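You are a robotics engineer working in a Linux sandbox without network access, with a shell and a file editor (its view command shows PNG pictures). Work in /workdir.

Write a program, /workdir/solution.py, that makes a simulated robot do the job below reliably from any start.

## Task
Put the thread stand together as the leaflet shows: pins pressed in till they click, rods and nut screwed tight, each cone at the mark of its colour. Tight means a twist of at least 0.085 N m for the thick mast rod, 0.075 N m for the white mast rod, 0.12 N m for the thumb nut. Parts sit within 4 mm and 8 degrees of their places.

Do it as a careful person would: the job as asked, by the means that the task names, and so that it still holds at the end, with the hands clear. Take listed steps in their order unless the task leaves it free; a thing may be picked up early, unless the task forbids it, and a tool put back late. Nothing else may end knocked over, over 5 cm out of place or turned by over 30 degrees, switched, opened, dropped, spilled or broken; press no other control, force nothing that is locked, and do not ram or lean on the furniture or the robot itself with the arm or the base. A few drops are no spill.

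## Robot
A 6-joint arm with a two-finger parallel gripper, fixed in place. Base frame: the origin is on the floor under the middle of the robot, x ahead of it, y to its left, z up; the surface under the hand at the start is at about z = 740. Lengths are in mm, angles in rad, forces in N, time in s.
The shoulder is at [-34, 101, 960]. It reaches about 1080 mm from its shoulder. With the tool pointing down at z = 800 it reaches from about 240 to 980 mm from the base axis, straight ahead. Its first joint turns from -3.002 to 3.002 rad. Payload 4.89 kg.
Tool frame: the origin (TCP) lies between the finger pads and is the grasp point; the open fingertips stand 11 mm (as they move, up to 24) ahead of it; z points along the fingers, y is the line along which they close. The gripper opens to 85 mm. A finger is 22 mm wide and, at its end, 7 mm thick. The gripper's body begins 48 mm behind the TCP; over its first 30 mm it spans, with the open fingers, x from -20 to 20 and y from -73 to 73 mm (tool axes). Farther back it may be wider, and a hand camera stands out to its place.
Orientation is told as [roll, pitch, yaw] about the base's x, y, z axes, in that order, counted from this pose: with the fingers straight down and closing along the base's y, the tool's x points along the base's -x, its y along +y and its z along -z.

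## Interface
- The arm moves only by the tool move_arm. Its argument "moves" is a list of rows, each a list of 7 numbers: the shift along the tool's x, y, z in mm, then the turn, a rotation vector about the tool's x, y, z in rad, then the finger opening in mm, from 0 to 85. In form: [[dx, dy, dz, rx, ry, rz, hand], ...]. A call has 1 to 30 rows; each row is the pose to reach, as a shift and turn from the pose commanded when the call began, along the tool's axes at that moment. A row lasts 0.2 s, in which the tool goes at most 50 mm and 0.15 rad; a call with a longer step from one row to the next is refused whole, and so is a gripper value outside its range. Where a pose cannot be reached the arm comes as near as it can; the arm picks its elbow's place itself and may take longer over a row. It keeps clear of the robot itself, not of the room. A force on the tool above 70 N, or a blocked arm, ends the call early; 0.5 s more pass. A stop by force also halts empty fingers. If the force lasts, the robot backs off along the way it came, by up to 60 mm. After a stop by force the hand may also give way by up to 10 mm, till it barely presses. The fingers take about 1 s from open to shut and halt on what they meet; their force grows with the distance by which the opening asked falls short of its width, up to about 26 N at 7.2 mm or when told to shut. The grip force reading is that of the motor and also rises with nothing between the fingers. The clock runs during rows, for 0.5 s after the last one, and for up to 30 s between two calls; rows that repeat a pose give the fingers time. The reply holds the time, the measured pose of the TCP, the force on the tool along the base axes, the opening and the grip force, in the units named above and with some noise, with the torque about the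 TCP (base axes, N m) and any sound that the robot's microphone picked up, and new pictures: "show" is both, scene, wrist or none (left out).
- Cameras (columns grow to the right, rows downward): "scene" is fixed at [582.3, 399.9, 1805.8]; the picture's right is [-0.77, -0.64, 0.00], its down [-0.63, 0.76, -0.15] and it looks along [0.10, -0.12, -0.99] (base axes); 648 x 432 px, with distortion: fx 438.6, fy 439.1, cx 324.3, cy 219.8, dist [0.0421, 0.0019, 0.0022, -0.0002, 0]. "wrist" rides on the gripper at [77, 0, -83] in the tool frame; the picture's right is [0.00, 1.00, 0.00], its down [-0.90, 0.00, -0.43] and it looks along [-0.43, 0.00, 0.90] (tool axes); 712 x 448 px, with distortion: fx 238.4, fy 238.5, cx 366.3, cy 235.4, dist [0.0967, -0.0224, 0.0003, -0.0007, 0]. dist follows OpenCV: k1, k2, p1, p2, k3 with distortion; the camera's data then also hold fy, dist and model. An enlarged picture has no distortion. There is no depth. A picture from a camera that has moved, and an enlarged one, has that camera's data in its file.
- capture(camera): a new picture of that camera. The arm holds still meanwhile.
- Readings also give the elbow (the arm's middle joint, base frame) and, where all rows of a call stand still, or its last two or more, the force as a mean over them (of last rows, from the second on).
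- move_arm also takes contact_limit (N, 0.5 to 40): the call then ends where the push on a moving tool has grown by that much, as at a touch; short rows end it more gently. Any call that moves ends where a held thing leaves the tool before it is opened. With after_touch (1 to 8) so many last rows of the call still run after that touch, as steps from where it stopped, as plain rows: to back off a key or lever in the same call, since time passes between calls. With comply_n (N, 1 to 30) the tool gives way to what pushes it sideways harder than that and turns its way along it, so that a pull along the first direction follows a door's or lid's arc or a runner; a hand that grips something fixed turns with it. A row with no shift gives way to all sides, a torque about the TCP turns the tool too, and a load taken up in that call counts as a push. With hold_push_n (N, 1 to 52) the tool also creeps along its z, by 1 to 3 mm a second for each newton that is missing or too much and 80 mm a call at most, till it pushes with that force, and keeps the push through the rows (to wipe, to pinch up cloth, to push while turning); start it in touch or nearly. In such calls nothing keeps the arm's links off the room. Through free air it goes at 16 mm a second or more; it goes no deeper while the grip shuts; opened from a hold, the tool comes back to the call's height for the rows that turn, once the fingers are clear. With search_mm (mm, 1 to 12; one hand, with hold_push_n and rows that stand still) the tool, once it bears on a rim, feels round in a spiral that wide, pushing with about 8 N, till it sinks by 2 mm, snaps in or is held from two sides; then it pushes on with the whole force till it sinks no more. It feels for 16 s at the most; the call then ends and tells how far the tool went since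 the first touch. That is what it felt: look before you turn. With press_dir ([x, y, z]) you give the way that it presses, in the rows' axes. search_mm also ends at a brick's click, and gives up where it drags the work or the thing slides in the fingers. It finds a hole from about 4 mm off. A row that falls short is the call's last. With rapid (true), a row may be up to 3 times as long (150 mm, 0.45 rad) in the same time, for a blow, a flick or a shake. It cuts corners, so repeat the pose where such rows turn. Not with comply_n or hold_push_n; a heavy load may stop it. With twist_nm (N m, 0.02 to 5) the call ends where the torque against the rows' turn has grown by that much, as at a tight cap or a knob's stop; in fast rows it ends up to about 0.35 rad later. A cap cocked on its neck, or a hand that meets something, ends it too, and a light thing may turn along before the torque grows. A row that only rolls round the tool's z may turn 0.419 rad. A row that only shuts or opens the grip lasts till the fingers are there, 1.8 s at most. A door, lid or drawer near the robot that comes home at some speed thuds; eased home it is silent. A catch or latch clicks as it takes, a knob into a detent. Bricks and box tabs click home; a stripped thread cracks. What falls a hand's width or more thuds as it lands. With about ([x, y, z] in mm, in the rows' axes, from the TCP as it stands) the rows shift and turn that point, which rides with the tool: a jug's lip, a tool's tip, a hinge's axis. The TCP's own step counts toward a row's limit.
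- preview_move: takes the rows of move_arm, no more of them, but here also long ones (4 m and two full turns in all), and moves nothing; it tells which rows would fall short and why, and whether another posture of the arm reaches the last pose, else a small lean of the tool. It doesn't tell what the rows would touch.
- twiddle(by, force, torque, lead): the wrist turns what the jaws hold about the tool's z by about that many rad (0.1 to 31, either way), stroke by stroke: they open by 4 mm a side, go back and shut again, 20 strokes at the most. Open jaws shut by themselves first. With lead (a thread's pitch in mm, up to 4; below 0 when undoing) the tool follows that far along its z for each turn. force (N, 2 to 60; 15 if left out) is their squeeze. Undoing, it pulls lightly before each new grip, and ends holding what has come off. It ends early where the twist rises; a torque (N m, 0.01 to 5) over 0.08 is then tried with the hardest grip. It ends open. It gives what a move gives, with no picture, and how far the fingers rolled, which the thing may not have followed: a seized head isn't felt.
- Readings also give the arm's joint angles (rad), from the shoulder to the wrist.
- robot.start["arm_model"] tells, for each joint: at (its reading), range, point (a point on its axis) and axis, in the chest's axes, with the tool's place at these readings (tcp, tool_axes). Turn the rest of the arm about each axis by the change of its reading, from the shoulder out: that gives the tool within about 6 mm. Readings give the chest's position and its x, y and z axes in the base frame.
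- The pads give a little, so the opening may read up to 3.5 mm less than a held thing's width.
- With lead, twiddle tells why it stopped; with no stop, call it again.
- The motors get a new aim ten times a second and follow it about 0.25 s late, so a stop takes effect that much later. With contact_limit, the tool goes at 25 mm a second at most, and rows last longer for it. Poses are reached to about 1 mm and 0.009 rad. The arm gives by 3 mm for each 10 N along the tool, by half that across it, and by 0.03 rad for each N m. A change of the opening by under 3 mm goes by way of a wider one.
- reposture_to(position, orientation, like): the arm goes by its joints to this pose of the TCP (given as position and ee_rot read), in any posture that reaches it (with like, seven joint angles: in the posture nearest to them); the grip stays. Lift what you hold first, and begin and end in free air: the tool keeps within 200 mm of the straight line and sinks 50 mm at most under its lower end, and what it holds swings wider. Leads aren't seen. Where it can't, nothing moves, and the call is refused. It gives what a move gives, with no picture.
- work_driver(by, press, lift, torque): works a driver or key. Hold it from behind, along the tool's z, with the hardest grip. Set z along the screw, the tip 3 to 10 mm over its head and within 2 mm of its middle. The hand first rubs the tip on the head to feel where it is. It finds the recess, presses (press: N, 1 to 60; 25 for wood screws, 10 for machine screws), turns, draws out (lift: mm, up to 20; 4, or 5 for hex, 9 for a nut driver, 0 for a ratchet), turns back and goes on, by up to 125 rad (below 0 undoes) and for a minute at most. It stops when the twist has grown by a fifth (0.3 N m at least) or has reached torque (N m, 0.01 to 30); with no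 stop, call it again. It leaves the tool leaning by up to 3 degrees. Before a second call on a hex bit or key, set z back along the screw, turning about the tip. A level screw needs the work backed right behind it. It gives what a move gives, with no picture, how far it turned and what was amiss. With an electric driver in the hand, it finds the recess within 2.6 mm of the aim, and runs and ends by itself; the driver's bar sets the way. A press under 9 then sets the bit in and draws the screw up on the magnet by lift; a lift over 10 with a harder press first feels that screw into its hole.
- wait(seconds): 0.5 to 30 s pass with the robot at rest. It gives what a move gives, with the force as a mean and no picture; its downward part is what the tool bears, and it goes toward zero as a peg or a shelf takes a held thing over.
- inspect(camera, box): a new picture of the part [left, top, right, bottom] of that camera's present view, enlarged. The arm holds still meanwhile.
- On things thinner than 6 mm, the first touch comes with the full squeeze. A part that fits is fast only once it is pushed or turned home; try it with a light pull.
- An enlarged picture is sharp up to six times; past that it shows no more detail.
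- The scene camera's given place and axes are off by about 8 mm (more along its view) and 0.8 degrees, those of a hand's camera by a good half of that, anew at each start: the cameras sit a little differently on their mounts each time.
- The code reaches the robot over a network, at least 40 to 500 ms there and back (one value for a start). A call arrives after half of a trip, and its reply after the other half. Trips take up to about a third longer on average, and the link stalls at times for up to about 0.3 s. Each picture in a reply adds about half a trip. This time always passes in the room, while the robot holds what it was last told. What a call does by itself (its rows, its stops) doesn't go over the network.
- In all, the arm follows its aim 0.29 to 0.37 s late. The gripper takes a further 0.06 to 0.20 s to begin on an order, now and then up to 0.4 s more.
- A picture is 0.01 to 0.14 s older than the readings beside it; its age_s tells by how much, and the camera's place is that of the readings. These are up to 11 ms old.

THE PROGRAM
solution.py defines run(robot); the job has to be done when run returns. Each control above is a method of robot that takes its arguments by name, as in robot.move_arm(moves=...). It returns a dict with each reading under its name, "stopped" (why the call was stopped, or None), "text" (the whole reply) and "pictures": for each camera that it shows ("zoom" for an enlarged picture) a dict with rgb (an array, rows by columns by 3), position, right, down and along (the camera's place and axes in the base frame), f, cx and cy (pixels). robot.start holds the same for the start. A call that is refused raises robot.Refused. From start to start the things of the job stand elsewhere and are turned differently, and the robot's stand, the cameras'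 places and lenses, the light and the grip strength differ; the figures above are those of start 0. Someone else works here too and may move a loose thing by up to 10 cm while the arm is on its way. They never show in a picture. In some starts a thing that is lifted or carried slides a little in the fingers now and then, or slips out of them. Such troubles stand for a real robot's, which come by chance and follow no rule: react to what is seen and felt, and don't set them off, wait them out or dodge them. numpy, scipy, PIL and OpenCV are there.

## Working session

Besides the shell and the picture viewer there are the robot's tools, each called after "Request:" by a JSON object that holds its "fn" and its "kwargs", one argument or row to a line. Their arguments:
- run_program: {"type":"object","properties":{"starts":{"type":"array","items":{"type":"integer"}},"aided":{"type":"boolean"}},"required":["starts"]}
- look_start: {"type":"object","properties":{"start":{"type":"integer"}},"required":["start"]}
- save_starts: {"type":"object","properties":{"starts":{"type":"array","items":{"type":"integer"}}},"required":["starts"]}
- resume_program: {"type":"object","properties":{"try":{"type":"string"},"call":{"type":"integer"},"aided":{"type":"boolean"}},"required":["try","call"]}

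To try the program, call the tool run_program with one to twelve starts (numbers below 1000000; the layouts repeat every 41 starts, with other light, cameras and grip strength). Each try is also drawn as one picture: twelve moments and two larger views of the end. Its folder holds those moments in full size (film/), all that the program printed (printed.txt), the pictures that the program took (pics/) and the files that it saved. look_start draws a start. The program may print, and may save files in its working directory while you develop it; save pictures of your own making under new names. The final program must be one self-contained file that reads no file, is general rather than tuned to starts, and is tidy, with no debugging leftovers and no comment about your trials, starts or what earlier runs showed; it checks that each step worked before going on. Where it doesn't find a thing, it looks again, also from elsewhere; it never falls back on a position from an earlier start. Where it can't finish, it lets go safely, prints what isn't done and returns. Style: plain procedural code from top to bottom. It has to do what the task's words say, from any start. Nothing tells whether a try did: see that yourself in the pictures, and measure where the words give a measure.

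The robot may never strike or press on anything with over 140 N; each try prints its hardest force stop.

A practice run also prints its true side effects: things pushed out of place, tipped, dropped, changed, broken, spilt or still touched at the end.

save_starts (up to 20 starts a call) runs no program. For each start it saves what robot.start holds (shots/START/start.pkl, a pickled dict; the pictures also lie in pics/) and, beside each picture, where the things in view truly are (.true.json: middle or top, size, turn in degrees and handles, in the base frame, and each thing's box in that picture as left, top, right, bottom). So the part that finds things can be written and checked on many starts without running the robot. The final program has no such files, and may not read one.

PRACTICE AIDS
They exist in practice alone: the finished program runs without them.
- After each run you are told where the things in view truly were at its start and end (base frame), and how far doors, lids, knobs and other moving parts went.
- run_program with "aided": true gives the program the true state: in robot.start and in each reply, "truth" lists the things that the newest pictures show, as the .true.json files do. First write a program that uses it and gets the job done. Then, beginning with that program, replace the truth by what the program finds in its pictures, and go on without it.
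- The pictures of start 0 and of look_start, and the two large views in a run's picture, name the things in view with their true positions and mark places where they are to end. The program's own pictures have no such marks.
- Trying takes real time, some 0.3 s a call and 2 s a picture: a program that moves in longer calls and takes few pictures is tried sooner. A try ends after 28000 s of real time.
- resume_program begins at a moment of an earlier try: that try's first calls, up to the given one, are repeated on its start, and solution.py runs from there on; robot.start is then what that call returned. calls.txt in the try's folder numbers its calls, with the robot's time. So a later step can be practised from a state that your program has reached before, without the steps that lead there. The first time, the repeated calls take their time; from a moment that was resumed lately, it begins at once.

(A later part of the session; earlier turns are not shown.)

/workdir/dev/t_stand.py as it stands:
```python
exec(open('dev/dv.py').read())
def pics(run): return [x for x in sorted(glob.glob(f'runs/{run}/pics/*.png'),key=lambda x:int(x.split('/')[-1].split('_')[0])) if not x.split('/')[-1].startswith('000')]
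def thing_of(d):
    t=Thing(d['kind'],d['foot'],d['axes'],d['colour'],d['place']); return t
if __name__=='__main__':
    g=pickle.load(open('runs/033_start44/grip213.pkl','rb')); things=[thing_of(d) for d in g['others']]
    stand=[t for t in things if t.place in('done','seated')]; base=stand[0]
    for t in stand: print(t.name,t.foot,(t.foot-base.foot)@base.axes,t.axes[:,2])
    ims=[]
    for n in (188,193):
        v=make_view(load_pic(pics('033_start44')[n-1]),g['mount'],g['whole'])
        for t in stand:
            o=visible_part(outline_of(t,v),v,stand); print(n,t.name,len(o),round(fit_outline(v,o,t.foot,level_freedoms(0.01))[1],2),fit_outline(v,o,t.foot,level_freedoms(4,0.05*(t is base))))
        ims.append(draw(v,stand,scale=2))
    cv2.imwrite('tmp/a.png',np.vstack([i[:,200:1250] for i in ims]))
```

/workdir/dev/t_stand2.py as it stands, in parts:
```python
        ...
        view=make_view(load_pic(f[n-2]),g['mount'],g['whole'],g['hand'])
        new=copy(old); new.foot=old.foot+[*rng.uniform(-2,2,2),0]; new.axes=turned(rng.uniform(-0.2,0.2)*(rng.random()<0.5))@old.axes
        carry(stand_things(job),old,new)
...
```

```bash
cd /workdir && nproc && sed -e 's/turned(rng.uniform(-0.2,0.2)\*(rng.random()<0.5))/turned(rng.uniform(-0.02,0.02))/' dev/t_stand2.py > dev/t_stand3.py && (time (for p in 0 1; do python3 dev/t_stand3.py $p 2 031 033 029_start25 > tmp/ts3_$p.txt 2>&1 & done; wait)); cat tmp/ts3_*.txt
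```

```text
2
031_start32 0.98/0.0/-0.0 0.99/0.0/-0.0 0.97/0.0/-0.0 0.96/0.1/0.0 0.96/0.1/0.1 0.94/0.1/0.1 0.99/0.2/-0.0 0.97/0.2/0.0 0.81/0.3/0.2 0.73/0.3/0.3 0.97/0.7/0.3 0.85/0.3/0.3 0.90/0.6/0.2
031_start34 0.98/0.0/0.0 1.00/0.0/0.0 0.95/0.0/0.0 0.98/0.0/0.0 0.98/0.0/0.0 0.94/0.1/0.1 0.95/0.0/0.0 0.83/0.1/-0.1 0.91/0.2/-0.0 0.92/0.2/0.1 0.94/0.3/-0.1 0.90/0.3/-0.1 0.95/0.3/-0.1
031_start36 0.98/0.0/0.0 0.97/0.0/0.0 0.94/0.1/0.1 0.95/0.0/0.0 0.92/0.1/0.0 0.94/0.1/-0.0 0.94/0.1/0.0 0.79/0.1/0.0 0.98/0.1/0.0 0.95/0.4/-0.1 0.96/0.3/-0.0 0.96/0.2/-0.0 0.94/0.3/-0.0
031_start38 0.97/0.0/0.0 0.97/0.0/0.0 0.92/0.0/-0.0 0.93/0.0/0.0 0.96/0.0/0.0 0.98/0.1/0.1 0.92/0.1/0.1 0.76/0.2/0.0 0.97/0.3/0.1 0.93/0.3/0.4 0.96/0.4/0.5 0.96/0.5/0.4 0.94/0.4/0.4
031_start40 0.98/0.0/0.0 0.97/0.0/0.0 0.96/0.0/-0.0 0.96/0.1/0.0 0.97/0.1/0.1 0.91/0.1/-0.0 0.95/0.2/0.1 0.86/0.1/0.2 0.97/0.1/0.1 0.96/0.4/0.2 0.99/0.4/-0.1 0.93/0.3/-0.1 0.91/0.4/-0.1
031_start69 0.96/0.0/-0.0 0.90/0.0/-0.0 0.94/0.1/-0.0 0.94/0.1/-0.0 0.98/0.0/-0.0 0.94/0.1/-0.1 0.92/0.1/0.1 0.85/0.3/0.0 0.86/0.3/-0.3 0.95/0.4/0.1 0.99/0.5/0.0 0.96/0.5/0.1 0.93/0.5/-0.0
033_start19 0.96/0.0/-0.0 0.97/0.0/0.0 0.96/0.0/0.0 0.98/0.1/-0.1 0.91/0.1/0.0 0.88/0.1/-0.1 0.97/0.0/-0.0 0.82/0.1/-0.1 0.90/0.1/-0.1 0.82/0.6/-0.1 0.97/0.4/-0.0 0.95/0.4/-0.0 0.93/0.4/0.0
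033_start44 0.96/0.0/-0.0 0.96/0.0/-0.0 0.98/0.0/0.0 0.95/0.0/0.0 0.95/0.0/-0.0 0.94/0.2/0.0 0.93/0.1/0.1 0.91/0.2/0.0 0.98/0.1/0.1 0.99/0.3/-0.8
029_start25 0.98/0.0/0.0 0.88/0.0/-0.0 0.96/0.0/-0.0 0.95/0.1/-0.0 0.91/0.1/-0.0 0.93/0.1/-0.0 0.92/0.2/0.0 0.92/0.2/0.0 0.79/0.1/0.3 0.82/0.3/0.1 0.97/0.3/0.2 0.93/0.2/0.1 0.92/0.2/0.2
031_start33 0.99/0.0/0.0 0.92/0.0/0.0 0.89/0.1/-0.1 0.92/0.1/-0.0 0.95/0.1/-0.0 0.95/0.1/-0.0 0.95/0.1/0.1 0.88/0.1/0.0 0.94/0.1/-0.0 0.94/0.2/-0.0 0.95/0.2/-0.2 0.93/0.2/-0.3 0.93/0.2/-0.2
031_start35 0.99/0.0/0.0 0.98/0.0/-0.0 0.95/0.0/-0.0 0.97/0.0/-0.0 0.94/0.0/-0.0 0.95/0.1/0.0 0.91/0.1/-0.0 0.91/0.2/-0.1 0.89/0.1/-0.1 0.94/0.2/0.2 1.00/0.4/0.3 0.93/0.4/0.4 0.90/0.5/0.4
031_start37 0.96/0.0/-0.0 0.95/0.1/0.0 0.97/0.1/0.1 0.91/0.0/0.0 0.93/0.1/0.0 0.91/0.1/0.1 0.93/0.1/-0.0 0.79/0.2/-0.1 0.82/0.3/-0.3 0.91/0.1/-0.4 0.95/0.1/-0.3 0.91/0.2/-0.2 0.93/0.2/-0.3
031_start39 0.95/0.0/-0.0 0.92/0.0/-0.0 0.91/0.0/0.0 0.94/0.1/-0.0 0.97/0.1/0.0 0.92/0.1/0.0 0.92/0.1/0.1 0.88/0.2/0.1 0.85/0.2/0.0 0.93/0.2/0.2 0.98/0.2/0.2 0.96/0.2/0.2 0.92/0.2/0.2
031_start68 0.97/0.0/-0.0 0.97/0.1/0.0 0.96/0.1/-0.1 0.95/0.0/-0.0 0.93/0.1/0.0 0.90/0.1/-0.2 0.85/0.2/0.1 0.90/0.2/-0.1 0.75/0.2/-0.3 0.74/0.4/-0.3 0.98/0.4/-0.2 0.97/0.4/-0.3 0.94/0.5/-0.2
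031_start99 0.97/0.0/0.0 0.98/0.0/0.0 0.94/0.0/-0.0 0.93/0.1/0.1 0.96/0.0/0.0 0.96/0.1/-0.0 0.95/0.1/-0.0 0.91/0.2/0.2 0.86/0.1/0.0 0.97/0.1/0.0 0.97/0.4/-0.0 0.96/0.4/0.2 0.93/0.3/0.2 0.96/0.3/0.2
033_start22 0.99/0.0/0.0 0.99/0.1/-0.0 0.99/0.1/0.1 0.98/0.0/0.0 0.97/0.1/-0.0 0.90/0.1/-0.1 0.93/0.1/-0.1 0.86/0.3/-0.2 0.85/0.2/-0.2 0.94/0.3/0.2 0.99/0.3/0.0 0.99/0.2/0.0 0.93/0.2/-0.0 0.97/0.2/-0.0
033_start8 0.98/0.0/-0.0 0.97/0.0/-0.0 0.97/0.0/-0.0 0.96/0.0/-0.0 0.95/0.1/-0.1 0.93/0.1/-0.0 0.92/0.0/-0.1 0.95/0.1/0.0 0.89/0.3/0.1 0.91/0.6/-0.0 0.80/0.6/0.0 0.91/0.6/-0.0 0.93/0.7/-0.0 0.93/0.6/0.0
real	0m50.301s
user	1m36.276s
sys	0m2.169s
```

```bash
cd /workdir && cat src/10_head.py src/20_arm.py src/25_shape.py src/30_camera.py
```

```text
"""Assemble the thread stand: thick rod, pins, holders, cones, white rod, guide ring, thumb nut.

Lengths are in mm and angles in rad. A hand pose is [x, y, z, yaw, tilt]: the fingers always
close along a level line, and a positive tilt points them away from the hand camera.
"""
from copy import copy
from itertools import combinations, product
from types import SimpleNamespace

import cv2
import numpy as np
from scipy import ndimage
from scipy.optimize import least_squares
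from scipy.spatial.transform import Rotation

# ---------------------------------------------------------------- arm

SHOULDER = np.array([60.0, 0.0, 960.0])
UPPER_ARM, FOREARM, WRIST_SIDE, WRIST_LINK, WRIST_TO_TCP = 425.0, 392.0, 134.0, 100.0, 242.0
ROBOT_POLE = np.array([-80.0, -167.0, 960.0])
TOOL_DOWN = np.diag([-1.0, 1.0, -1.0])
UP = np.array([0.0, 0.0, 1.0])


class Trouble(Exception):
    """A step did not work out; the message says what was seen or felt."""


def wrap(angle, period=2 * np.pi):
    return (angle + period / 2) % period - period / 2


def heading(angle):
    return np.array([np.cos(angle), np.sin(angle), 0.0])


def bearing(vector):
    return np.arctan2(vector[1], vector[0])


def tool_axes(pose):
    c, s, ct, st = np.cos(pose[3]), np.sin(pose[3]), np.cos(pose[4]), np.sin(pose[4])
    return np.array([[-c * ct, -s, c * st], [-s * ct, c, s * st], [-st, 0.0, -ct]])


def arm_links(pose):
    """Elbow, wrist joints and last joint angle for a pose, or None if it is out of reach."""
    axes = tool_axes(pose)
    wrist = pose[:3] - WRIST_TO_TCP * axes[:, 2]
    radius = np.hypot(*(wrist - SHOULDER)[:2])
    if radius < WRIST_SIDE + 60:
        return None
    swing = bearing(wrist - SHOULDER) - np.arcsin(WRIST_SIDE / radius)
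    ahead, side = heading(swing), heading(swing + np.pi / 2)
    link = np.cross(side, axes[:, 2])
    if np.linalg.norm(link) < 0.35:
        return None
    link /= np.linalg.norm(link)
    corner = wrist + WRIST_LINK * link
    out, rise = (corner - SHOULDER) @ ahead, corner[2] - SHOULDER[2]
    span = np.hypot(out, rise)
    if not 150 < span < UPPER_ARM + FOREARM - 1.5 or (rise < -20 and out < 265):
        return None
    lift = np.arctan2(rise, out) + np.arccos(
        (span ** 2 + UPPER_ARM ** 2 - FOREARM ** 2) / (2 * span * UPPER_ARM))
    roll = np.arctan2(np.cross(link, axes[:, 0]) @ axes[:, 2], link @ axes[:, 0])
    roll = swing - pose[3] + wrap(roll - swing + pose[3])
    if abs(roll) > 2.98 or not -2.3 < swing < 2.0:
        return None
    elbow_out = UPPER_ARM * np.cos(lift)
    pole_out, pole_side = (ROBOT_POLE - SHOULDER) @ ahead, (ROBOT_POLE - SHOULDER) @ side
    if (np.hypot(max(elbow_out - pole_out, pole_out - out, 0), pole_side) < 88
            or np.hypot(elbow_out - pole_out, max(33 - pole_side, pole_side - WRIST_SIDE, 0)) < 120):
        return None
    elbow = SHOULDER + elbow_out * ahead + UPPER_ARM * np.sin(lift) * UP
    return SimpleNamespace(elbow=elbow, forearm_end=corner - WRIST_SIDE * side, corner=corner,
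                           wrist=wrist, roll=roll, stretch=span)


def natural_yaw(point):
    """The yaw with the last joint in the middle of its range: the camera is on the robot's side."""
    offset = np.asarray(point)[:2] - SHOULDER[:2]
    return bearing(offset) - np.arcsin(min(1.0, WRIST_SIDE / np.hypot(*offset)))


def hand_pose(point, yaw, tilt=0.0):
    middle = natural_yaw(point)
    return np.array([*point, middle + wrap(yaw - middle), tilt])


def note_reply(job, reply):
    job.reply = reply
    job.tcp = np.array(reply["position"], float)
    job.axes = Rotation.from_euler("xyz", reply["ee_rot"]).as_matrix() @ TOOL_DOWN
    job.width = reply["gripper_width"]
    job.sounds += " ".join(line for line in reply["text"].split("\n") if line.startswith("heard"))
    if job.held:
        job.held.foot, job.held.axes = job.tcp + job.axes @ job.grip_foot, job.axes @ job.grip_axes


def note_grip(job):
    """Note where the held thing sits in the hand; the fingers centre it."""
    job.grip_foot, job.grip_axes = (job.held.foot - job.tcp) @ job.axes, job.axes.T @ job.held.axes
    job.grip_foot[1] = 0.0
    axis = job.grip_axes[:, 2]
    job.grip_axes = Rotation.from_rotvec(np.cross(axis, axis * [1, 0, 1])).as_matrix() @ job.grip_axes


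def adopt_measured_pose(job):
    """Take the measured pose as the commanded one, after a call that chose its own end."""
    job.aim, job.aim_axes, job.trust = job.tcp.copy(), job.axes.copy(), 1
    swing, roll = job.reply["joint angles"][0], job.reply["joint angles"][6]
    yaw = bearing(job.axes[:, 1]) - np.pi / 2
    tilt = np.arctan2(job.axes[:, 2] @ heading(yaw), -job.axes[2, 2])
    job.pose = np.array([*job.tcp, swing - roll + wrap(yaw - swing + roll), tilt])


def check_held(job):
    """Raise if the fingers have shut on nothing."""
    mean_force(job, 1.0)
    if job.width < job.grip_width / 2:
        lost, job.held = job.held, None
        lost.place = "unseen"
        set_fingers(job, 20)
        raise Trouble(f"the {lost.name} slipped out of the fingers")


def send_rows(job, poses, **options):
    """One call through these poses. Returns why it ended early, or None."""
    rows = [[*(job.aim_axes.T @ (pose[:3] - job.aim)),
             *Rotation.from_matrix(job.aim_axes.T @ tool_axes(pose)).as_rotvec(), job.opening]
            for pose in poses]
    first = job.pose
    note_reply(job, job.robot.move_arm(moves=np.round(rows, 4).tolist(), **options))
    stop = job.reply["stopped"]
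    if not stop and "out of reach" in job.reply["text"]:
        stop = "out of reach"
    if job.held and (job.width < job.grip_width / 2 or "left the tool" in (stop or "")):
        adopt_measured_pose(job)
        check_held(job)
    if stop and "row's line" in stop and np.allclose(first[3:], poses[-1][3:], atol=0.02):
        way = poses[-1][:3] - first[:3]
        share = (job.tcp - first[:3]) @ way / max(way @ way, 1e-9)
        job.pose, job.trust = np.array([*(first[:3] + share * way), *poses[-1][3:]]), 3
    elif stop:
        adopt_measured_pose(job)
        return stop
    else:
        job.pose = np.array(poses[-1], float)
    job.aim, job.aim_axes = job.pose[:3].copy(), tool_axes(job.pose)
    if not stop and np.linalg.norm(job.reply["wrist_force"]) < 2.5:
        job.trust = min(job.trust + 1, 12)
        slip = Rotation.from_matrix(job.axes @ job.aim_axes.T).as_rotvec()
        job.aim += (job.tcp - job.aim) / job.trust
        job.aim_axes = Rotation.from_rotvec(slip / job.trust).as_matrix() @ job.aim_axes
    return stop


def move(job, *waypoints, step=45.0, turn=0.13, settle=1, **options):
    """Go through the waypoints in straight lines, easing in and out of fast moves."""
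    corners = np.array([job.pose, *waypoints], float)
    legs = np.diff(corners, axis=0)
    rows = np.maximum(np.linalg.norm(legs[:, :3], axis=1) / step, np.linalg.norm(legs[:, 3:], axis=1) / turn)
    marks = np.concatenate([[0.0], np.cumsum(rows + 1e-6)])
    count = max(1, int(np.ceil(marks[-1] - 0.01)))
    for part in np.array_split(np.arange(count), -(-count // 24)):
        shares = np.ones(len(part))
        if step > 10 and len(part) > 1:
            shares = np.concatenate([[0.35, 0.65], shares[2:], [0.65, 0.35]])
        at = (part[0] + np.cumsum(shares)) * marks[-1] / count
        poses = list(np.stack([np.interp(at, marks, column) for column in corners.T], axis=1))
        stop = send_rows(job, poses + [poses[-1]] * settle, **options)
        if stop:
            return stop
    return None


def shifted(pose, shift):
    return pose + np.array([*shift, 0.0, 0.0])


def set_fingers(job, opening):
    job.opening = float(np.clip(opening, 0.0, 85.0))
    note_reply(job, job.robot.move_arm(moves=[[0, 0, 0, 0, 0, 0, job.opening]]))


def mean_force(job, seconds=0.6):
    note_reply(job, job.robot.wait(seconds=seconds))
    return np.array(job.reply.get("mean force", job.reply["wrist_force"]), float)


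def fingertip_lead(opening):
    """How far the fingertips stand ahead of the TCP."""
    return np.sqrt(57.5 ** 2 - (opening / 2 - 5.7) ** 2) - 33.2


def hand_balls(opening):
    """Rows of x, y, z and radius, in tool axes, that cover the fingers, the gripper and the camera."""
    half, tip = opening / 2, fingertip_lead(opening)
    finger = [[x, half + y, tip - z, 0] for x in (-11, -4, 4, 11) for y in (0, 7.5) for z in (0, 9, 18, 27)]
    finger += [[x, half + 13.5, tip - z, 0] for x in (-7, 0, 7) for z in (5, 14, 23)]
    finger += [[x, half + y, tip - z, 7] for x in (-7, 7) for y, z in ((8, 37), (16, 45), (25, 51))]
    finger += [[x, y, z, 8] for x in (-12, 12) for y, z in ((half + 8, tip - 45), (half / 2 + 10, tip / 2 - 61))]
    finger += [[x, y, z, 8] for x in (-6, 6) for y, z in (
        (half / 2 + 43, tip - 68), (58, tip - 88), (0.75 * half + 14, 0.8 * tip - 56), (0.75 * half + 30, tip - 61),
        (half / 2 + 27, 0.75 * tip - 65), (half / 4 + 42, tip - 80), (half / 4 + 26, tip / 2 - 76), (45, tip - 97))]
    middle = [[0, 0, -76, 22], [0, 0, -105, 39], [0, 0, -140, 41], [0, 0, -180, 43], [0, 0, -215, 46],
              [50, 0, -112, 22], [82, 0, -98, 26]]
    middle += [[*(32 * heading(angle))[:2], -89, 11] for angle in np.arange(12) * np.pi / 6]
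    return np.array(finger + [[x, -y, z, r] for x, y, z, r in finger] + middle, float)


def arm_balls(pose, balls):
    """The hand's balls and those of the arm's links in the base frame, or None if out of reach."""
    links = arm_links(pose)
    if links is None:
        return None
    side = links.corner - links.forearm_end
    chain = [(links.wrist, 1.25 * links.corner - 0.25 * links.wrist, 58, 4), (links.corner, links.forearm_end, 58, 3),
             (1.12 * links.forearm_end - 0.12 * links.elbow, links.elbow, 56, 9),
             (links.elbow + side, SHOULDER + side, 66, 7), (links.elbow, links.elbow + side, 68, 2)]
    rows = [np.column_stack([np.linspace(start, end, count), np.full(count, radius)])
            for start, end, radius, count in chain]
    return np.vstack([np.column_stack([pose[:3] + balls[:, :3] @ tool_axes(pose).T, balls[:, 3]]), *rows])


# ---------------------------------------------------------------- cameras

WOOD_CHROMA = np.array([0.28, -0.37])
TABLE_HEIGHT, SCENE_REACH = 740.0, 580.0


def make_view(picture, mount=np.zeros(6), whole=None, hand=None):
    """A picture with its camera's pose, corrected by a shift and a turn in the camera's own axes.
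    An enlarged picture is told its whole picture, and one from the hand where the fingers are."""
    axes = np.stack([picture["right"], picture["down"], picture["along"]], axis=1)
    return SimpleNamespace(
        rgb=picture["rgb"], given=picture, centre=picture["position"] + axes @ mount[:3],
        axes=axes @ Rotation.from_rotvec(mount[3:]).as_matrix(),
        focal=np.array([picture["f"], picture.get("fy", picture["f"])]),
        middle=np.array([picture["cx"], picture["cy"]]) - 0.5, dist=picture.get("dist"),
        native_focal=(whole or picture)["f"], hand=hand, edges={}, tones=None, wood=None)


def project(view, points):
    """Pixel columns and rows of points; points behind or far beside the camera land far outside."""
    local = (np.asarray(points, float) - view.centre) @ view.axes
    depth = np.maximum(local[..., 2], 1e-3)
    x, y = local[..., 0] / depth, local[..., 1] / depth
    if view.dist is not None:
        k1, k2, p1, p2, k3 = view.dist
        r2 = np.minimum(x * x + y * y, 3.2)
        gain = 1 + r2 * (k1 + r2 * (k2 + r2 * k3))
        x, y = (x * gain + 2 * p1 * x * y + p2 * (r2 + 2 * x * x),
                y * gain + 2 * p2 * x * y + p1 * (r2 + 2 * y * y))
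    return np.clip(np.stack([x, y], axis=-1) * view.focal + view.middle, -2e4, 2e4)


def unproject(view, pixels, height):
    """Where the rays through these pixels meet the level plane at this height."""
    flat = (np.asarray(pixels, float).reshape(-1, 2) - view.middle) / view.focal
    if view.dist is not None:
        flat = cv2.undistortPoints(flat[:, None], np.eye(3), np.asarray(view.dist, float))[:, 0]
    rays = np.column_stack([flat, np.ones(len(flat))]) @ view.axes.T
    return view.centre + rays * ((height - view.centre[2]) / np.minimum(rays[:, 2], -1e-3))[:, None]


def sample(image, pixels):
    """Image values at pixel positions of any shape; zero outside the image."""
    flat = np.asarray(pixels, np.float32).reshape(-1, 2)
    padded = np.zeros((-(-len(flat) // 1024) * 1024, 2), np.float32)
    padded[:len(flat)] = flat
    values = cv2.remap(image, padded.reshape(-1, 1024, 2), None, cv2.INTER_LINEAR)
    return values.reshape(-1, *image.shape[2:])[:len(flat)].reshape(pixels.shape[:-1] + image.shape[2:])


def in_picture(view, pixels, border=2):
    rows, columns = view.rgb.shape[:2]
    return np.all((pixels >= border) & (pixels <= np.array([columns, rows]) - 1 - border), axis=-1)


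def level_grid(centre, half, cell):
    """Points of a square level grid; rows run along y and columns along x."""
    ticks = np.arange(-round(half / cell), round(half / cell) + 1) * cell
    x, y = np.meshgrid(centre[0] + ticks, centre[1] + ticks)
    return np.stack([x, y, np.full_like(x, centre[2])], axis=-1)


def log_colours(rgb):
    """Per pixel: log of red over green, log of blue over green, log of brightness."""
    linear = rgb.astype(np.float32) + 4.0
    logs = np.log(linear)
    return np.stack([logs[..., 0] - logs[..., 1], logs[..., 2] - logs[..., 1],
                     np.log(linear.mean(axis=-1))], axis=-1)


def wood_colour(rgb):
    """Log colour of the table top, as the most common colour near that of wood."""
    logs = log_colours(rgb[::3, ::3]).reshape(-1, 3)
    logs = logs[logs[:, 2] > np.percentile(logs[:, 2], 50)]
    chroma = WOOD_CHROMA
    for radius in (0.32, 0.22, 0.15, 0.1, 0.07, 0.07):
        near = np.linalg.norm(logs[:, :2] - chroma, axis=1) < radius
        if near.any():
            chroma = np.median(logs[near, :2], axis=0)
    return np.array([*chroma, np.median(logs[near if near.any() else slice(None), 2])], np.float32)


def box_around(view, points, margin):
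    """The picture box, of the picture's own shape and at most six times enlarged, that holds the points."""
    size = np.array(view.rgb.shape[1::-1], float)
    pixels = project(view, points)
    low, high = pixels.min(axis=0) - margin, pixels.max(axis=0) + margin
    extent = size * np.clip(((high - low) / size).max(), 1 / 6, 1.0)
    corner = np.clip((low + high - extent) / 2, 0, size - extent)
    return [int(round(value)) for value in (*corner, *(corner + extent))]


def hand_view(job, pose=None):
    """The hand camera's view, without a new picture, for the present or a planned pose."""
    tcp, axes = (job.tcp, job.axes) if pose is None else (pose[:3], tool_axes(pose))
    view = make_view(job.hand_picture, job.mount)
    turn = axes @ job.hand_picture_axes.T
    view.centre, view.axes = tcp + turn @ (view.centre - job.hand_picture_tcp), turn @ view.axes
    return view


def take_hand_picture(job, points=None, margin=12):
    """A picture from the hand camera, enlarged about the points if there are any."""
    if points is None:
        picture = job.robot.capture(camera="wrist")["pictures"]["wrist"]
    else:
        box = box_around(hand_view(job), points, margin)
        picture = job.robot.inspect(camera="wrist", box=box)["pictures"]["zoom"]
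    view = make_view(picture, job.mount, job.hand_picture, (job.tcp, job.axes, job.width))
    view.wood = job.hand_wood
    return view


def take_scene_mosaic(job, zoom=3):
    """One sharp picture of the table, always of the same frame, joined from enlarged tiles."""
    whole = make_view(job.robot.start["pictures"]["scene"])
    size = np.array(whole.rgb.shape[1::-1])
    half = whole.focal * SCENE_REACH / (whole.centre[2] - TABLE_HEIGHT)
    low, high = (np.clip(whole.middle + side * half, 0, size).astype(int) for side in (-1, 1))
    tile = size // zoom + 8
    counts = np.maximum(np.ceil((high - low - 8) / (tile - 8)), 1).astype(int)
    joined = dict(whole.given, f=whole.focal[0] * zoom, cx=(whole.given["cx"] - low[0]) * zoom,
                  cy=(whole.given["cy"] - low[1]) * zoom, dist=None)
    joined["fy"] = joined["f"]
    shape = tuple(int(n) for n in (high - low) * zoom)
    total, weight = np.zeros((shape[1], shape[0], 3), np.float32), np.zeros(shape[::-1], np.float32)
    for left in np.linspace(low[0], max(low[0], high[0] - tile[0]), counts[0]):
        for top in np.linspace(low[1], max(low[1], high[1] - tile[1]), counts[1]):
            corner = np.minimum([left, top], size - tile).astype(int)
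            box = [*corner.tolist(), *(corner + tile).tolist()]
            part = job.robot.inspect(camera="scene", box=box)["pictures"]["zoom"]
            scale = joined["f"] / part["f"]
            warp = np.array([[scale, 0, joined["cx"] - 0.5 - scale * (part["cx"] - 0.5)],
                             [0, scale, joined["cy"] - 0.5 - scale * (part["cy"] - 0.5)]])
            feather = np.minimum(ndimage.distance_transform_cdt(np.pad(np.ones(part["rgb"].shape[:2]), 1))[1:-1, 1:-1],
                                 20).astype(np.float32)
            total += cv2.warpAffine(part["rgb"] * feather[..., None], warp, shape)
            weight += cv2.warpAffine(feather, warp, shape)
    joined["rgb"] = np.round(total / np.maximum(weight, 1e-6)[..., None]).astype(np.uint8)
    view = make_view(joined, job.scene_mount, whole.given)
    view.wood, view.arm_pose = wood_colour(view.rgb), job.pose
    return view
```

```bash
cd /workdir && cat src/35_things.py src/40_calibrate.py src/50_clear.py
```

```text
# ---------------------------------------------------------------- things and their outlines

COLOURS = ("red", "green", "blue")
SOCKET_RADIUS, DOT_RADIUS, BASE_HEIGHT = 52.0, 84.0, 16.0
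RACK_HOLES = [(-100.0, "pin"), (-55.0, "pin"), (-10.0, "pin"), (45.0, "thick rod"), (100.0, "white rod")]
RACKED, RACK_FLOOR = ("pin", "thick rod", "white rod"), 5.0
WALL_GAP, LEAFLET_HEIGHT = 22.0, 270.0
THIRDS = np.arange(3) * 2 * np.pi / 3


def make_shape(slices, rims, lines=(), bulk=(), stretch=0.0):
    """A turned shape. Slices are [bottom, top, bottom radius, top radius]; rims are level circles
    [x, y, height, radius]; lines are straight edges; bulk is further room that the thing takes."""
    return SimpleNamespace(slices=np.array(slices, float), rims=rims, lines=lines, stretch=stretch,
                           bulk=np.array([*slices, *bulk], float), height=max(row[1] for row in slices))


BASE_MARKS = [(*(distance * heading(angle))[:2], BASE_HEIGHT, radius) for angle in THIRDS
              for distance, radius in ((SOCKET_RADIUS, 12.3), (DOT_RADIUS, 5.0))]
RING_EYES = [(*(50.7 * heading(angle))[:2], 6, 4.1) for angle in np.arange(6) * np.pi / 3]
SHAPES = {
    "base": make_shape([[0, 14, 92, 92], [14, 16, 92, 90], [16, 28, 3, 3]], [(0, 0, 14, 92), *BASE_MARKS]),
    "rack": make_shape([[0, 20, 25, 25]], [], stretch=110.0, lines=[
        [(-125, side, 18), (125, side, 18)] for side in (-25, 25)] + [
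        [(end, -25, 18), (end, 25, 18)] for end in (-125, 125)]),
    "pin": make_shape([[2, 68, 4, 4], [0, 2, 2.4, 4], [68, 70, 4, 2.4]],
                      [(0, 0, 0, 2.4), (0, 0, 1.8, 3.9), (0, 0, 70, 2.4)]),
    "thick rod": make_shape([[0, 84.6, 9, 9], [84.6, 97, 2.9, 2.9]],
                            [(0, 0, 0.6, 9), (0, 0, 85, 8.25), (0, 0, 97, 1.8)]),
    "white rod": make_shape([[0, 74.6, 8, 8], [74.6, 96, 2.9, 2.9]],
                            [(0, 0, 0.6, 8), (0, 0, 75, 7.25), (0, 0, 96, 1.8)]),
    "holder": make_shape([[0, 9, 15.8, 15.4], [9, 31, 15.4, 12.1], [31, 36, 12.1, 9.6]],
                         [(0, 0, 0, 5.9), (0, 0, 0.5, 15.65), (0, 0, 36, 9.45), (0, 0, 36, 5.9),
                          (0, 0, 34.3, 4.35)]),
    "cone": make_shape([[0, 3, 26, 26], [3, 11, 21, 21], [11, 76, 25.2, 19.6], [76, 79, 19.6, 18],
                        [79, 85, 12.2, 11.7]],
                       [(0, 0, 0.5, 26), (0, 0, 11.3, 25.2), (0, 0, 79, 18), (0, 0, 80, 12.2), (0, 0, 85, 11.6),
                        (0, 0, 85, 8.4)]),
    "ring": make_shape([[0, 12, 12.5, 12.5]],
                       [(0, 0, 12, 12.2), (0, 0, 12, 3.5), (0, 0, 6, 44.4), (0, 0, 6, 47), *RING_EYES],
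                       lines=[[distance * heading(angle) + side * heading(angle + np.pi / 2) + 6 * UP
                               for distance in (15, 43)] for angle in THIRDS for side in (-1.1, 1.1)],
                       bulk=[[4, 8, 57, 57]]),
    "nut": make_shape([[0, 4.5, 7.5, 7.5], [4.5, 15, 12.9, 12.9], [15, 16, 12.9, 11.8]],
                      [(0, 0, 0, 3.9), (0, 0, 0.3, 7.3), (0, 0, 5, 12.85), (0, 0, 16, 11.8), (0, 0, 16, 3.35)]),
}


def turned(yaw):
    return Rotation.from_rotvec(yaw * UP).as_matrix()


def leaning(yaw, lean):
    """Axes that lean from the upright toward a heading."""
    return Rotation.from_rotvec(lean * heading(yaw + np.pi / 2)).as_matrix()


class Thing:
    """A thing stands on its foot and points along the last of its axes.
    Its place is "unseen", "loose", "held", "seated" (on the stand) or "done"."""

    def __init__(self, kind, foot, axes=np.eye(3), colour=None, place="loose"):
        self.kind, self.colour, self.shape = kind, colour, SHAPES[kind]
        self.name = f"{colour} {kind}" if colour else kind
        self.foot, self.axes, self.place = np.array(foot, float), np.array(axes), place
        self.first_foot, self.tried_grasps = self.foot, []


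def point_on(thing, height):
    return thing.foot + height * thing.axes[:, 2]


def middle_of(thing):
    return point_on(thing, thing.shape.height / 2)


def height_span(thing):
    """The heights of a thing's lowest and highest points."""
    centres = thing.foot[2] + thing.shape.bulk[:, :2] * thing.axes[2, 2]
    rises = thing.shape.bulk[:, 2:] * np.hypot(*thing.axes[:2, 2])
    return (centres - rises).min(), (centres + rises).max()


def hull_of(thing, slices):
    """Points on the surface of these slices of a thing."""
    return thing.foot + np.array([
        radius * heading(angle) + height * UP for bottom, top, bottom_radius, top_radius in slices
        for height, radius in np.linspace((bottom, bottom_radius), (top, top_radius), 3)
        for angle in np.linspace(0, 2 * np.pi, 4 + int(radius / 3), endpoint=False)]) @ thing.axes.T


def gaps_to(thing, points, slices):
    """Distances from the points to these slices of a thing; below zero inside."""
    local = (points - thing.foot) @ thing.axes
    spread = np.hypot(np.maximum(np.abs(local[..., 0]) - thing.shape.stretch, 0), local[..., 1])
    gaps = np.inf
    for bottom, top, bottom_radius, top_radius in slices:
        beside = spread - np.interp(local[..., 2], (bottom, top), (bottom_radius, top_radius))
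        beyond = np.maximum(bottom - local[..., 2], local[..., 2] - top)
        gaps = np.minimum(gaps, np.hypot(np.maximum(beside, 0), np.maximum(beyond, 0))
                          + np.minimum(np.maximum(beside, beyond), 0))
    return gaps


def in_base_frame(thing, outline):
    return np.hstack([thing.foot + outline[:, :3] @ thing.axes.T, outline[:, 3:] @ thing.axes.T])


def circle_outline(rim, spacing):
    x, y, height, radius = rim
    angles = np.linspace(0, 2 * np.pi, int(np.clip(2 * np.pi * radius / spacing, 16, 72)), endpoint=False)
    c, s = np.cos(angles), np.sin(angles)
    return np.column_stack([x + radius * c, y + radius * s, np.full_like(c, height), -s, c, 0 * c])


def outline_of(thing, view, spacing=2.0, sides=True):
    """Rows of a point and a tangent, in the base frame, along the thing's edges as the camera sees them."""
    eye = (view.centre - thing.foot) @ thing.axes
    lines = list(thing.shape.lines)
    for bottom, top, bottom_radius, top_radius in thing.shape.slices:
        level = bottom_radius + (top_radius - bottom_radius) * (eye[2] - bottom) / (top - bottom)
        if sides and not thing.shape.stretch and abs(level) < 0.95 * np.hypot(*eye[:2]):
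            for side in (-1, 1):
                way = heading(bearing(eye) + side * np.arccos(level / np.hypot(*eye[:2])))
                lines.append([bottom_radius * way + bottom * UP, top_radius * way + top * UP])
    rows = [circle_outline(rim, spacing) for rim in thing.shape.rims]
    for start, end in np.array(lines, float).reshape(-1, 2, 3):
        seen = np.linalg.norm(np.cross(end - start, eye - start)) / np.linalg.norm(eye - start)
        count = int(np.clip(seen / spacing, 1, 40))
        points = start + np.outer((np.arange(count) + 0.5) / count, end - start)
        rows.append(np.hstack([points, np.tile((end - start) / np.linalg.norm(end - start), (count, 1))]))
    return in_base_frame(thing, np.vstack(rows))


def behind_hand(view, points):
    """Which of the points the fingers and their links hide from the hand camera."""
    tcp, axes, opening = view.hand
    sight = points - view.centre
    lengths = np.linalg.norm(sight, axis=1)[:, None]
    rays = view.centre + sight[:, None] * np.minimum(np.arange(60, 150, 1.5) / lengths, 1)[..., None]
    x, y, z = np.moveaxis((rays - tcp) @ axes, -1, 0)
    out, back = np.abs(y) - opening / 2, fingertip_lead(opening) - z
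    return (((np.abs(x) < 12) & (out > -0.5) & (out < 9) & (back > -1))
            | ((np.abs(x) < 10) & (out > 0) & (out < 15) & (back > 18))
            | ((np.abs(x) < 18) & (out > np.minimum(-0.5, (44 - back) * opening / 85)) & (back > 36)
               & (out < 1.1 * back - 29) & (np.abs(y) < 74))
            | ((np.abs(x) < 22) & (np.abs(y) < 70) & (z < -52))).any(axis=1)


def visible_part(outline, view, things):
    """The outline's rows that are in the picture and hidden neither by the things nor by the hand."""
    outline = outline[in_picture(view, project(view, outline[:, :3]), 4)]
    sight = view.centre - outline[:, :3]
    sight /= np.linalg.norm(sight, axis=1)[:, None]
    rays = outline[:, None, :3] + sight[:, None] * np.geomspace(1.5, 200, 56)[:, None]
    hidden = behind_hand(view, outline[:, :3]) if view.hand else np.zeros(len(outline), bool)
    for thing in things:
        if len(outline) and np.linalg.norm(thing.foot - outline[0, :3]) < 350:
            hidden |= (gaps_to(thing, rays, thing.shape.slices) < -0.35).any(axis=1)
    return outline[~hidden]


def edge_map(view, blur):
    """Per pixel, the colour gradients' structure tensor, scaled so that a faint edge gives about one."""
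    if blur not in view.edges:
        mix = np.float32([[1.3, -1.3, 0], [0, -1.3, 1.3], [1 / 3, 1 / 3, 1 / 3]])
        tones = cv2.GaussianBlur(view.rgb.astype(np.float32) @ mix.T, (0, 0), blur)
        faint = (cv2.GaussianBlur(tones[..., 2], (0, 0), 5 * blur)[..., None] + 12) * np.float32(0.014 / blur)
        across, down = (cv2.Sobel(tones, cv2.CV_32F, *order, scale=0.125) / faint for order in ((1, 0), (0, 1)))
        view.edges[blur] = np.stack([(a * b).sum(axis=-1) for a, b in
                                     ((across, across), (across, down), (down, down))], axis=-1)
    return view.edges[blur]


def edge_strength(edges, pixels, normals):
    """How much the colour changes along the normals at these pixels, less its change across them."""
    xx, xy, yy = np.moveaxis(sample(edges, pixels), -1, 0)
    nx, ny = normals[..., 0], normals[..., 1]
    along = xx * nx * nx + 2 * xy * nx * ny + yy * ny * ny
    return np.sqrt(np.maximum(along - 2 * (xx + yy - along), 0))


def displaced(outline, pivot, motion):
    turn = Rotation.from_rotvec(motion[3:]).as_matrix()
    return np.hstack([pivot + (outline[:, :3] - pivot) @ turn.T + motion[:3], outline[:, 3:] @ turn.T])


def displace(thing, pivot, motion):
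    turn = Rotation.from_rotvec(motion[3:]).as_matrix()
    thing.foot, thing.axes = pivot + turn @ (thing.foot - pivot) + motion[:3], turn @ thing.axes


def outline_in_picture(view, outline):
    pixels = project(view, outline[:, :3])
    tangents = project(view, outline[:, :3] + 0.2 * outline[:, 3:]) - pixels
    return pixels, tangents[:, ::-1] * [1, -1] / (np.linalg.norm(tangents, axis=1)[:, None] + 1e-9)


def edge_scores(view, outline, pivot, motions, blur):
    """For each of many small motions about the pivot, how much of the outline then lies on edges."""
    few = outline[::-(-len(outline) // 120)]
    sweeps = np.eye(6)[:, None, :3] + np.cross(np.eye(6)[:, None, 3:], few[:, :3] - pivot)
    strength = edge_strength(edge_map(view, blur), project(view, few[:, :3] + np.tensordot(motions, sweeps, 1)),
                             outline_in_picture(view, few)[1])
    return (strength / (strength + 1.5)).mean(axis=1)


def fit_outline(view, outline, pivot, freedoms):
    """Move an outline onto the picture's edges. Each freedom is a shift and a turn about the pivot, as
    large as it may be. Returns the motion found and the share of the outline that lies on an edge."""
    if len(outline) < 10:
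        return np.zeros(6), 0.0
    freedoms = np.array(freedoms, float)
    pixel = np.median(np.linalg.norm(outline[:, :3] - view.centre, axis=1)) / view.focal[0]
    grain = float(np.clip(np.round(view.focal[0] / view.native_focal * 0.3, 1), 0.8, 1.6))
    sweeps = freedoms[:2, None, :3] + np.cross(freedoms[:2, None, 3:], outline[:, :3] - pivot)
    reach = np.linalg.norm(sweeps, axis=2).max(axis=1)
    coarse = max(grain, 0.5 * np.round(max(0.5, reach.max() / 40) / pixel / 0.5))
    steps = [np.linspace(-1, 1, 2 * int(np.ceil(size / (coarse * pixel))) + 1) for size in reach]
    trials = np.stack(np.meshgrid(*steps), axis=-1).reshape(-1, 2)
    scores = edge_scores(view, outline, pivot, trials @ freedoms[:2], coarse)
    amounts = np.zeros(len(freedoms))
    amounts[:2] = trials[np.argmax(scores - 0.02 * (trials ** 2).sum(axis=1))]
    tolerance = max(0.45 / pixel, grain)
    for span in (4.0, 2.5, 1.5, 1.5):
        pixels, normals = outline_in_picture(view, displaced(outline, pivot, amounts @ freedoms))
        offsets = np.linspace(-span, span, 25) * tolerance
        strength = edge_strength(edge_map(view, grain), pixels[:, None] + offsets[:, None] * normals[:, None],
                                 normals[:, None])
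        left, middle, right = strength[:, :-2], strength[:, 1:-1], strength[:, 2:]
        merit = middle / (middle + 1.5) * ((middle > left) & (middle >= right))
        best = np.argmax(merit * np.exp(-(offsets[1:-1] / span / tolerance) ** 2), axis=1)
        left, middle, right, merit = (a[np.arange(len(best)), best] for a in (left, middle, right, merit))
        found = offsets[best + 1] + (offsets[1] - offsets[0]) * np.clip(
            (right - left) / (4 * middle - 2 * left - 2 * right + 1e-9), -0.5, 0.5)
        for _ in range(3):
            def misses(values):
                moved = project(view, displaced(outline, pivot, values @ freedoms)[:, :3])
                return (np.sum((moved - pixels) * normals, axis=1) - found) / tolerance
            miss = misses(amounts)
            slopes = np.column_stack([(misses(amounts + 1e-3 * unit) - miss) / 1e-3 for unit in np.eye(len(amounts))])
            weights = merit / (1 + (1.2 * miss / span) ** 2)
            amounts -= np.linalg.solve(slopes.T @ (weights[:, None] * slopes) + 2 * np.eye(len(amounts)),
                                       slopes.T @ (weights * miss) + 2 * amounts)
    return amounts @ freedoms, float(np.mean((np.abs(misses(amounts)) < 1) * np.clip(merit / 0.5, 0, 1)))


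def shift_by(vector):
    return [*vector, 0, 0, 0]


def turn_by(vector):
    return [0, 0, 0, *vector]


def level_freedoms(reach, turn=0.0):
    return [shift_by((reach, 0, 0)), shift_by((0, reach, 0)), turn_by(turn * UP)]


def lean_freedoms(angle):
    return [turn_by((angle, 0, 0)), turn_by((0, angle, 0))]


def fit_things(view, things, freedoms, others=(), pivot=None, **detail):
    """Move things as one body onto their edges in the picture. Returns the share of edges found."""
    pivot = things[0].foot.copy() if pivot is None else pivot
    outline = visible_part(np.vstack([outline_of(thing, view, **detail) for thing in things]),
                           view, [*things, *others])
    motion, quality = fit_outline(view, outline, pivot, freedoms)
    for thing in things:
        displace(thing, pivot, motion)
    return quality


def solve_mount(views, base):
    """The hand camera's error on its mount and the base's true place, from views of the base's marks.
    Returns the mount, and how far the marks then miss, in mm; the base is moved."""
    values = np.array([0, 0, 0, 0, 0, 0, *base.foot, bearing(base.axes[:, 0])])
    for reach in (25.0, 5.0):
        sightings = []
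        for raw in views:
            view = make_view(raw.given, values[:6], {"f": raw.native_focal}, raw.hand)
            view.edges = raw.edges
            seen = Thing("base", values[6:9], turned(values[9]))
            for size in (reach, 5.0):
                fit_things(view, [seen], level_freedoms(size, 0.05) + [[0, 0, 12, 0, 0, 0]])
            for mark in BASE_MARKS:
                middle = seen.foot + seen.axes @ mark[:3]
                outline = visible_part(in_base_frame(seen, circle_outline(mark, 1.0)), view, [])
                motion, quality = fit_outline(view, outline, middle, level_freedoms(3.0))
                if quality > 0.6 and len(outline) > 4 * mark[3]:
                    sightings.append((raw.given, mark[:3], project(view, middle + motion[:3])))
        if len(sightings) < 15:
            return values[:6], np.inf

        def misses(trial):
            rows = [trial[:6] / [60, 60, 60, 0.1, 0.1, 0.1]]
            for picture, mark, pixel in sightings:
                view, point = make_view(picture, trial[:6]), trial[6:9] + turned(trial[9]) @ mark
                rows.append((project(view, point) - pixel) / view.focal * np.linalg.norm(point - view.centre))
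            return np.concatenate(rows)
        solution = least_squares(misses, values, loss="soft_l1", f_scale=0.15, x_scale="jac")
        values = solution.x
    base.foot, base.axes = values[6:9], turned(values[9])
    return values[:6], float(np.percentile(np.abs(solution.fun[6:]), 80))


# ---------------------------------------------------------------- keeping clear

ROOMY, TIGHT, OVER_PARTS = 14.0, 3.0, 104.0
ROOM_TO_SLIDE = 8.0


def moving_balls(job):
    """The balls of the hand and of what it holds, in tool axes."""
    if not job.held:
        return hand_balls(max(job.opening, job.width))
    hull = hull_of(Thing(job.held.kind, job.grip_foot, job.grip_axes), job.held.shape.bulk)
    return np.vstack([hand_balls(job.grip_width), np.column_stack([hull, np.zeros(len(hull))])])


def path_gaps(job, path, balls, things):
    """The least gaps to the table, the barriers and each thing along a path, or None if it is out of reach."""
    poses = [path[-1]]
    for start, end in zip(path, path[1:]):
        count = int(max(np.linalg.norm((end - start)[:3]) / 18, np.linalg.norm((end - start)[3:]) / 0.12)) + 1
        poses += list(np.linspace(start, end, count, endpoint=False))
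    if any(arm_links(pose) is None for pose in poses):
        return None
    placed = np.vstack([arm_balls(pose, balls) for pose in poses])
    points, radii = placed[:, :3], placed[:, 3]
    gaps = [(points[:, 2] - radii).min() - job.table, (barrier_gaps(job.barriers, points) - radii).min()]
    for thing in things:
        near = np.linalg.norm(points - thing.foot, axis=1) - radii < 170
        gaps.append((gaps_to(thing, points[near], thing.shape.bulk) - radii[near]).min(initial=1e3))
    return np.array(gaps)


def roomiest(job, options, balls, things, spare=0.0):
    """Of pairs of a cost and a path, the path that costs least once narrow gaps are counted in, or None.
    It keeps the spare room from the loose parts."""
    least = [0.5, TIGHT] + [0.5 if thing in (job.base, job.rack) else TIGHT + spare * (thing.place == "loose")
                            for thing in things]
    best, best_cost = None, np.inf
    for cost, path in sorted(options, key=lambda option: option[0]):
        gaps = path_gaps(job, path, balls, things) if cost < best_cost else None
        if gaps is not None and (gaps > least).all():
            cost += np.linalg.norm(np.maximum(ROOMY - gaps[1:], 0))
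            if cost < best_cost:
                best, best_cost = path, cost
    return best


def relocated(pose, point):
    """The pose at another point, with the last joint turned no differently."""
    return np.array([*point, pose[3] + natural_yaw(point) - natural_yaw(pose), pose[4]])


def within_reach(pose):
    """The pose, drawn toward the middle of the arm's range as far as that takes."""
    middle = [*(SHOULDER + 550 * heading(bearing(pose[:3] - SHOULDER)))[:2], pose[2]]
    trials = (relocated(pose, point) for point in np.linspace(pose[:3], middle, 80))
    return next((trial for trial in trials if arm_links(trial) is not None), pose)


def lifted(pose, balls, height):
    """The pose, raised till nothing that moves with the hand is lower than the height."""
    lowest = (pose[2] + balls[:, :3] @ tool_axes(pose)[2] - balls[:, 3]).min()
    return within_reach(shifted(pose, max(0.0, height - lowest) * UP))


def go(job, *waypoints, **options):
    stop = move(job, *waypoints, **options)
    if stop:
        raise Trouble("the hand met something on its way" if "force" in stop else f"the arm stopped: {stop}")


def is_at(job, pose):
    return np.abs((pose - job.pose) * [1, 1, 1, 100, 100]).max() <= 1.0


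def go_gently(job, pose):
    """A slow move that ends at a touch, for wherever the hand is down among the things.
    A load that comes off feels like a touch too, so only a touch that bars the way ends it for good."""
    halts = 0
    while not is_at(job, pose):
        start = job.tcp
        if move(job, pose, step=5.0, contact_limit=6):
            halts += 1 if np.linalg.norm(job.tcp - start) < 3 else 0.4
        if halts >= 3:
            raise Trouble("the hand met something on its way")


def plan_way(job, goal):
    """The waypoints of the lowest way to the goal that is roomy, or else of the roomiest that is clear."""
    balls, things = moving_balls(job), known_things(job, job.held)
    ends = [path_gaps(job, [pose], balls, things) for pose in (within_reach(job.pose), goal)]
    if ends[0] is None or ends[1] is None or ends[1][:2].min() < 0:
        raise Trouble("the place is out of reach")
    spare = ROOM_TO_SLIDE if job.held else 0.0
    wanted, narrow = np.minimum(np.minimum(*ends) - 1.5, ROOMY + spare), []
    ways = product((0, 25, 50, 85, 125, 180), (0, 0.15, 0.4, 1), (520, 780))
    for extra, share, radius in sorted(ways, key=lambda way: way[0] + 150 * way[1] + 0.2 * way[2]):
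        hub = SHOULDER + radius * heading(bearing(job.base.foot - SHOULDER))
        tops = [lifted(pose, balls, job.table + OVER_PARTS + spare + extra) for pose in (job.pose, goal)]
        way = [tops[0], *(relocated(top, top[:3] + share * (hub - top[:3]) * [1, 1, 0]) for top in tops), tops[1]]
        gaps = path_gaps(job, [within_reach(job.pose), *way, goal], balls, things)
        if gaps is not None and (gaps >= wanted).all():
            return way
        if gaps is not None and (gaps >= np.minimum(wanted, 0)).all():
            crossing = path_gaps(job, way, balls, things)
            if (crossing >= np.minimum(wanted, TIGHT)).all():
                narrow.append((np.linalg.norm(np.maximum(wanted - [gaps, crossing], 0)), way))
    if not narrow:
        raise Trouble("there is no clear way for the arm")
    return min(narrow, key=lambda pair: pair[0])[1]


def travel(job, goal):
    """Rise till the hand passes over the parts, cross over by a clear way and come down at the goal."""
    top, *across = plan_way(job, goal)
    go_gently(job, top)
    for waypoint in across:
        if not is_at(job, waypoint):
            go(job, waypoint, step=35.0 if job.held else 45.0)
    go_gently(job, goal)


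def parking_pose(job, tried_yaw=np.inf):
    """Where the arm, drawn in and high, hides least of the table from the scene camera."""
    view = make_view(job.robot.start["pictures"]["scene"])
    middle = unproject(view, view.middle, TABLE_HEIGHT)[0]
    spots = level_grid(middle, 450, 45).reshape(-1, 3)
    weights = np.exp(-np.sum((spots - middle) ** 2, axis=1) / 300.0 ** 2)
    poses = [drawn_in_pose(job, bearing(middle - SHOULDER) + angle) for angle in np.arange(-1.8, 1.81, 0.2)]
    return min((pose for pose in poses if pose is not None and abs(pose[3] - tried_yaw) > 0.7),
               key=lambda pose: weights[behind_arm(view, pose, spots)].sum() + 0.1 * abs(pose[3] - job.pose[3]))


def drawn_in_pose(job, angle, farthest=500):
    """The hand high up and as near to the shoulder as the robot's post allows at this bearing, or None."""
    points = [[*(SHOULDER + radius * heading(angle))[:2], job.table + 300] for radius in np.arange(430, farthest, 10)]
    poses = [hand_pose(point, natural_yaw(point)) for point in points]
    return next((pose for pose in poses if arm_links(pose) is not None), None)


def swing_to(job, point):
    """Draw the arm in and swing it round toward a point."""
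    farthest = max(500, np.hypot(*(job.tcp - SHOULDER)[:2]))
    angles = np.linspace(bearing(job.tcp - SHOULDER), bearing(point[:3] - SHOULDER), 60)
    poses = [drawn_in_pose(job, angle, farthest) for angle in angles]
    go(job, *(pose for pose in poses if pose is not None))


def draw_back(job):
    """Take the hand up and in, from wherever it is among the things."""
    travel(job, drawn_in_pose(job, np.clip(bearing(job.base.foot - SHOULDER), -1.4, 1.9)))
```

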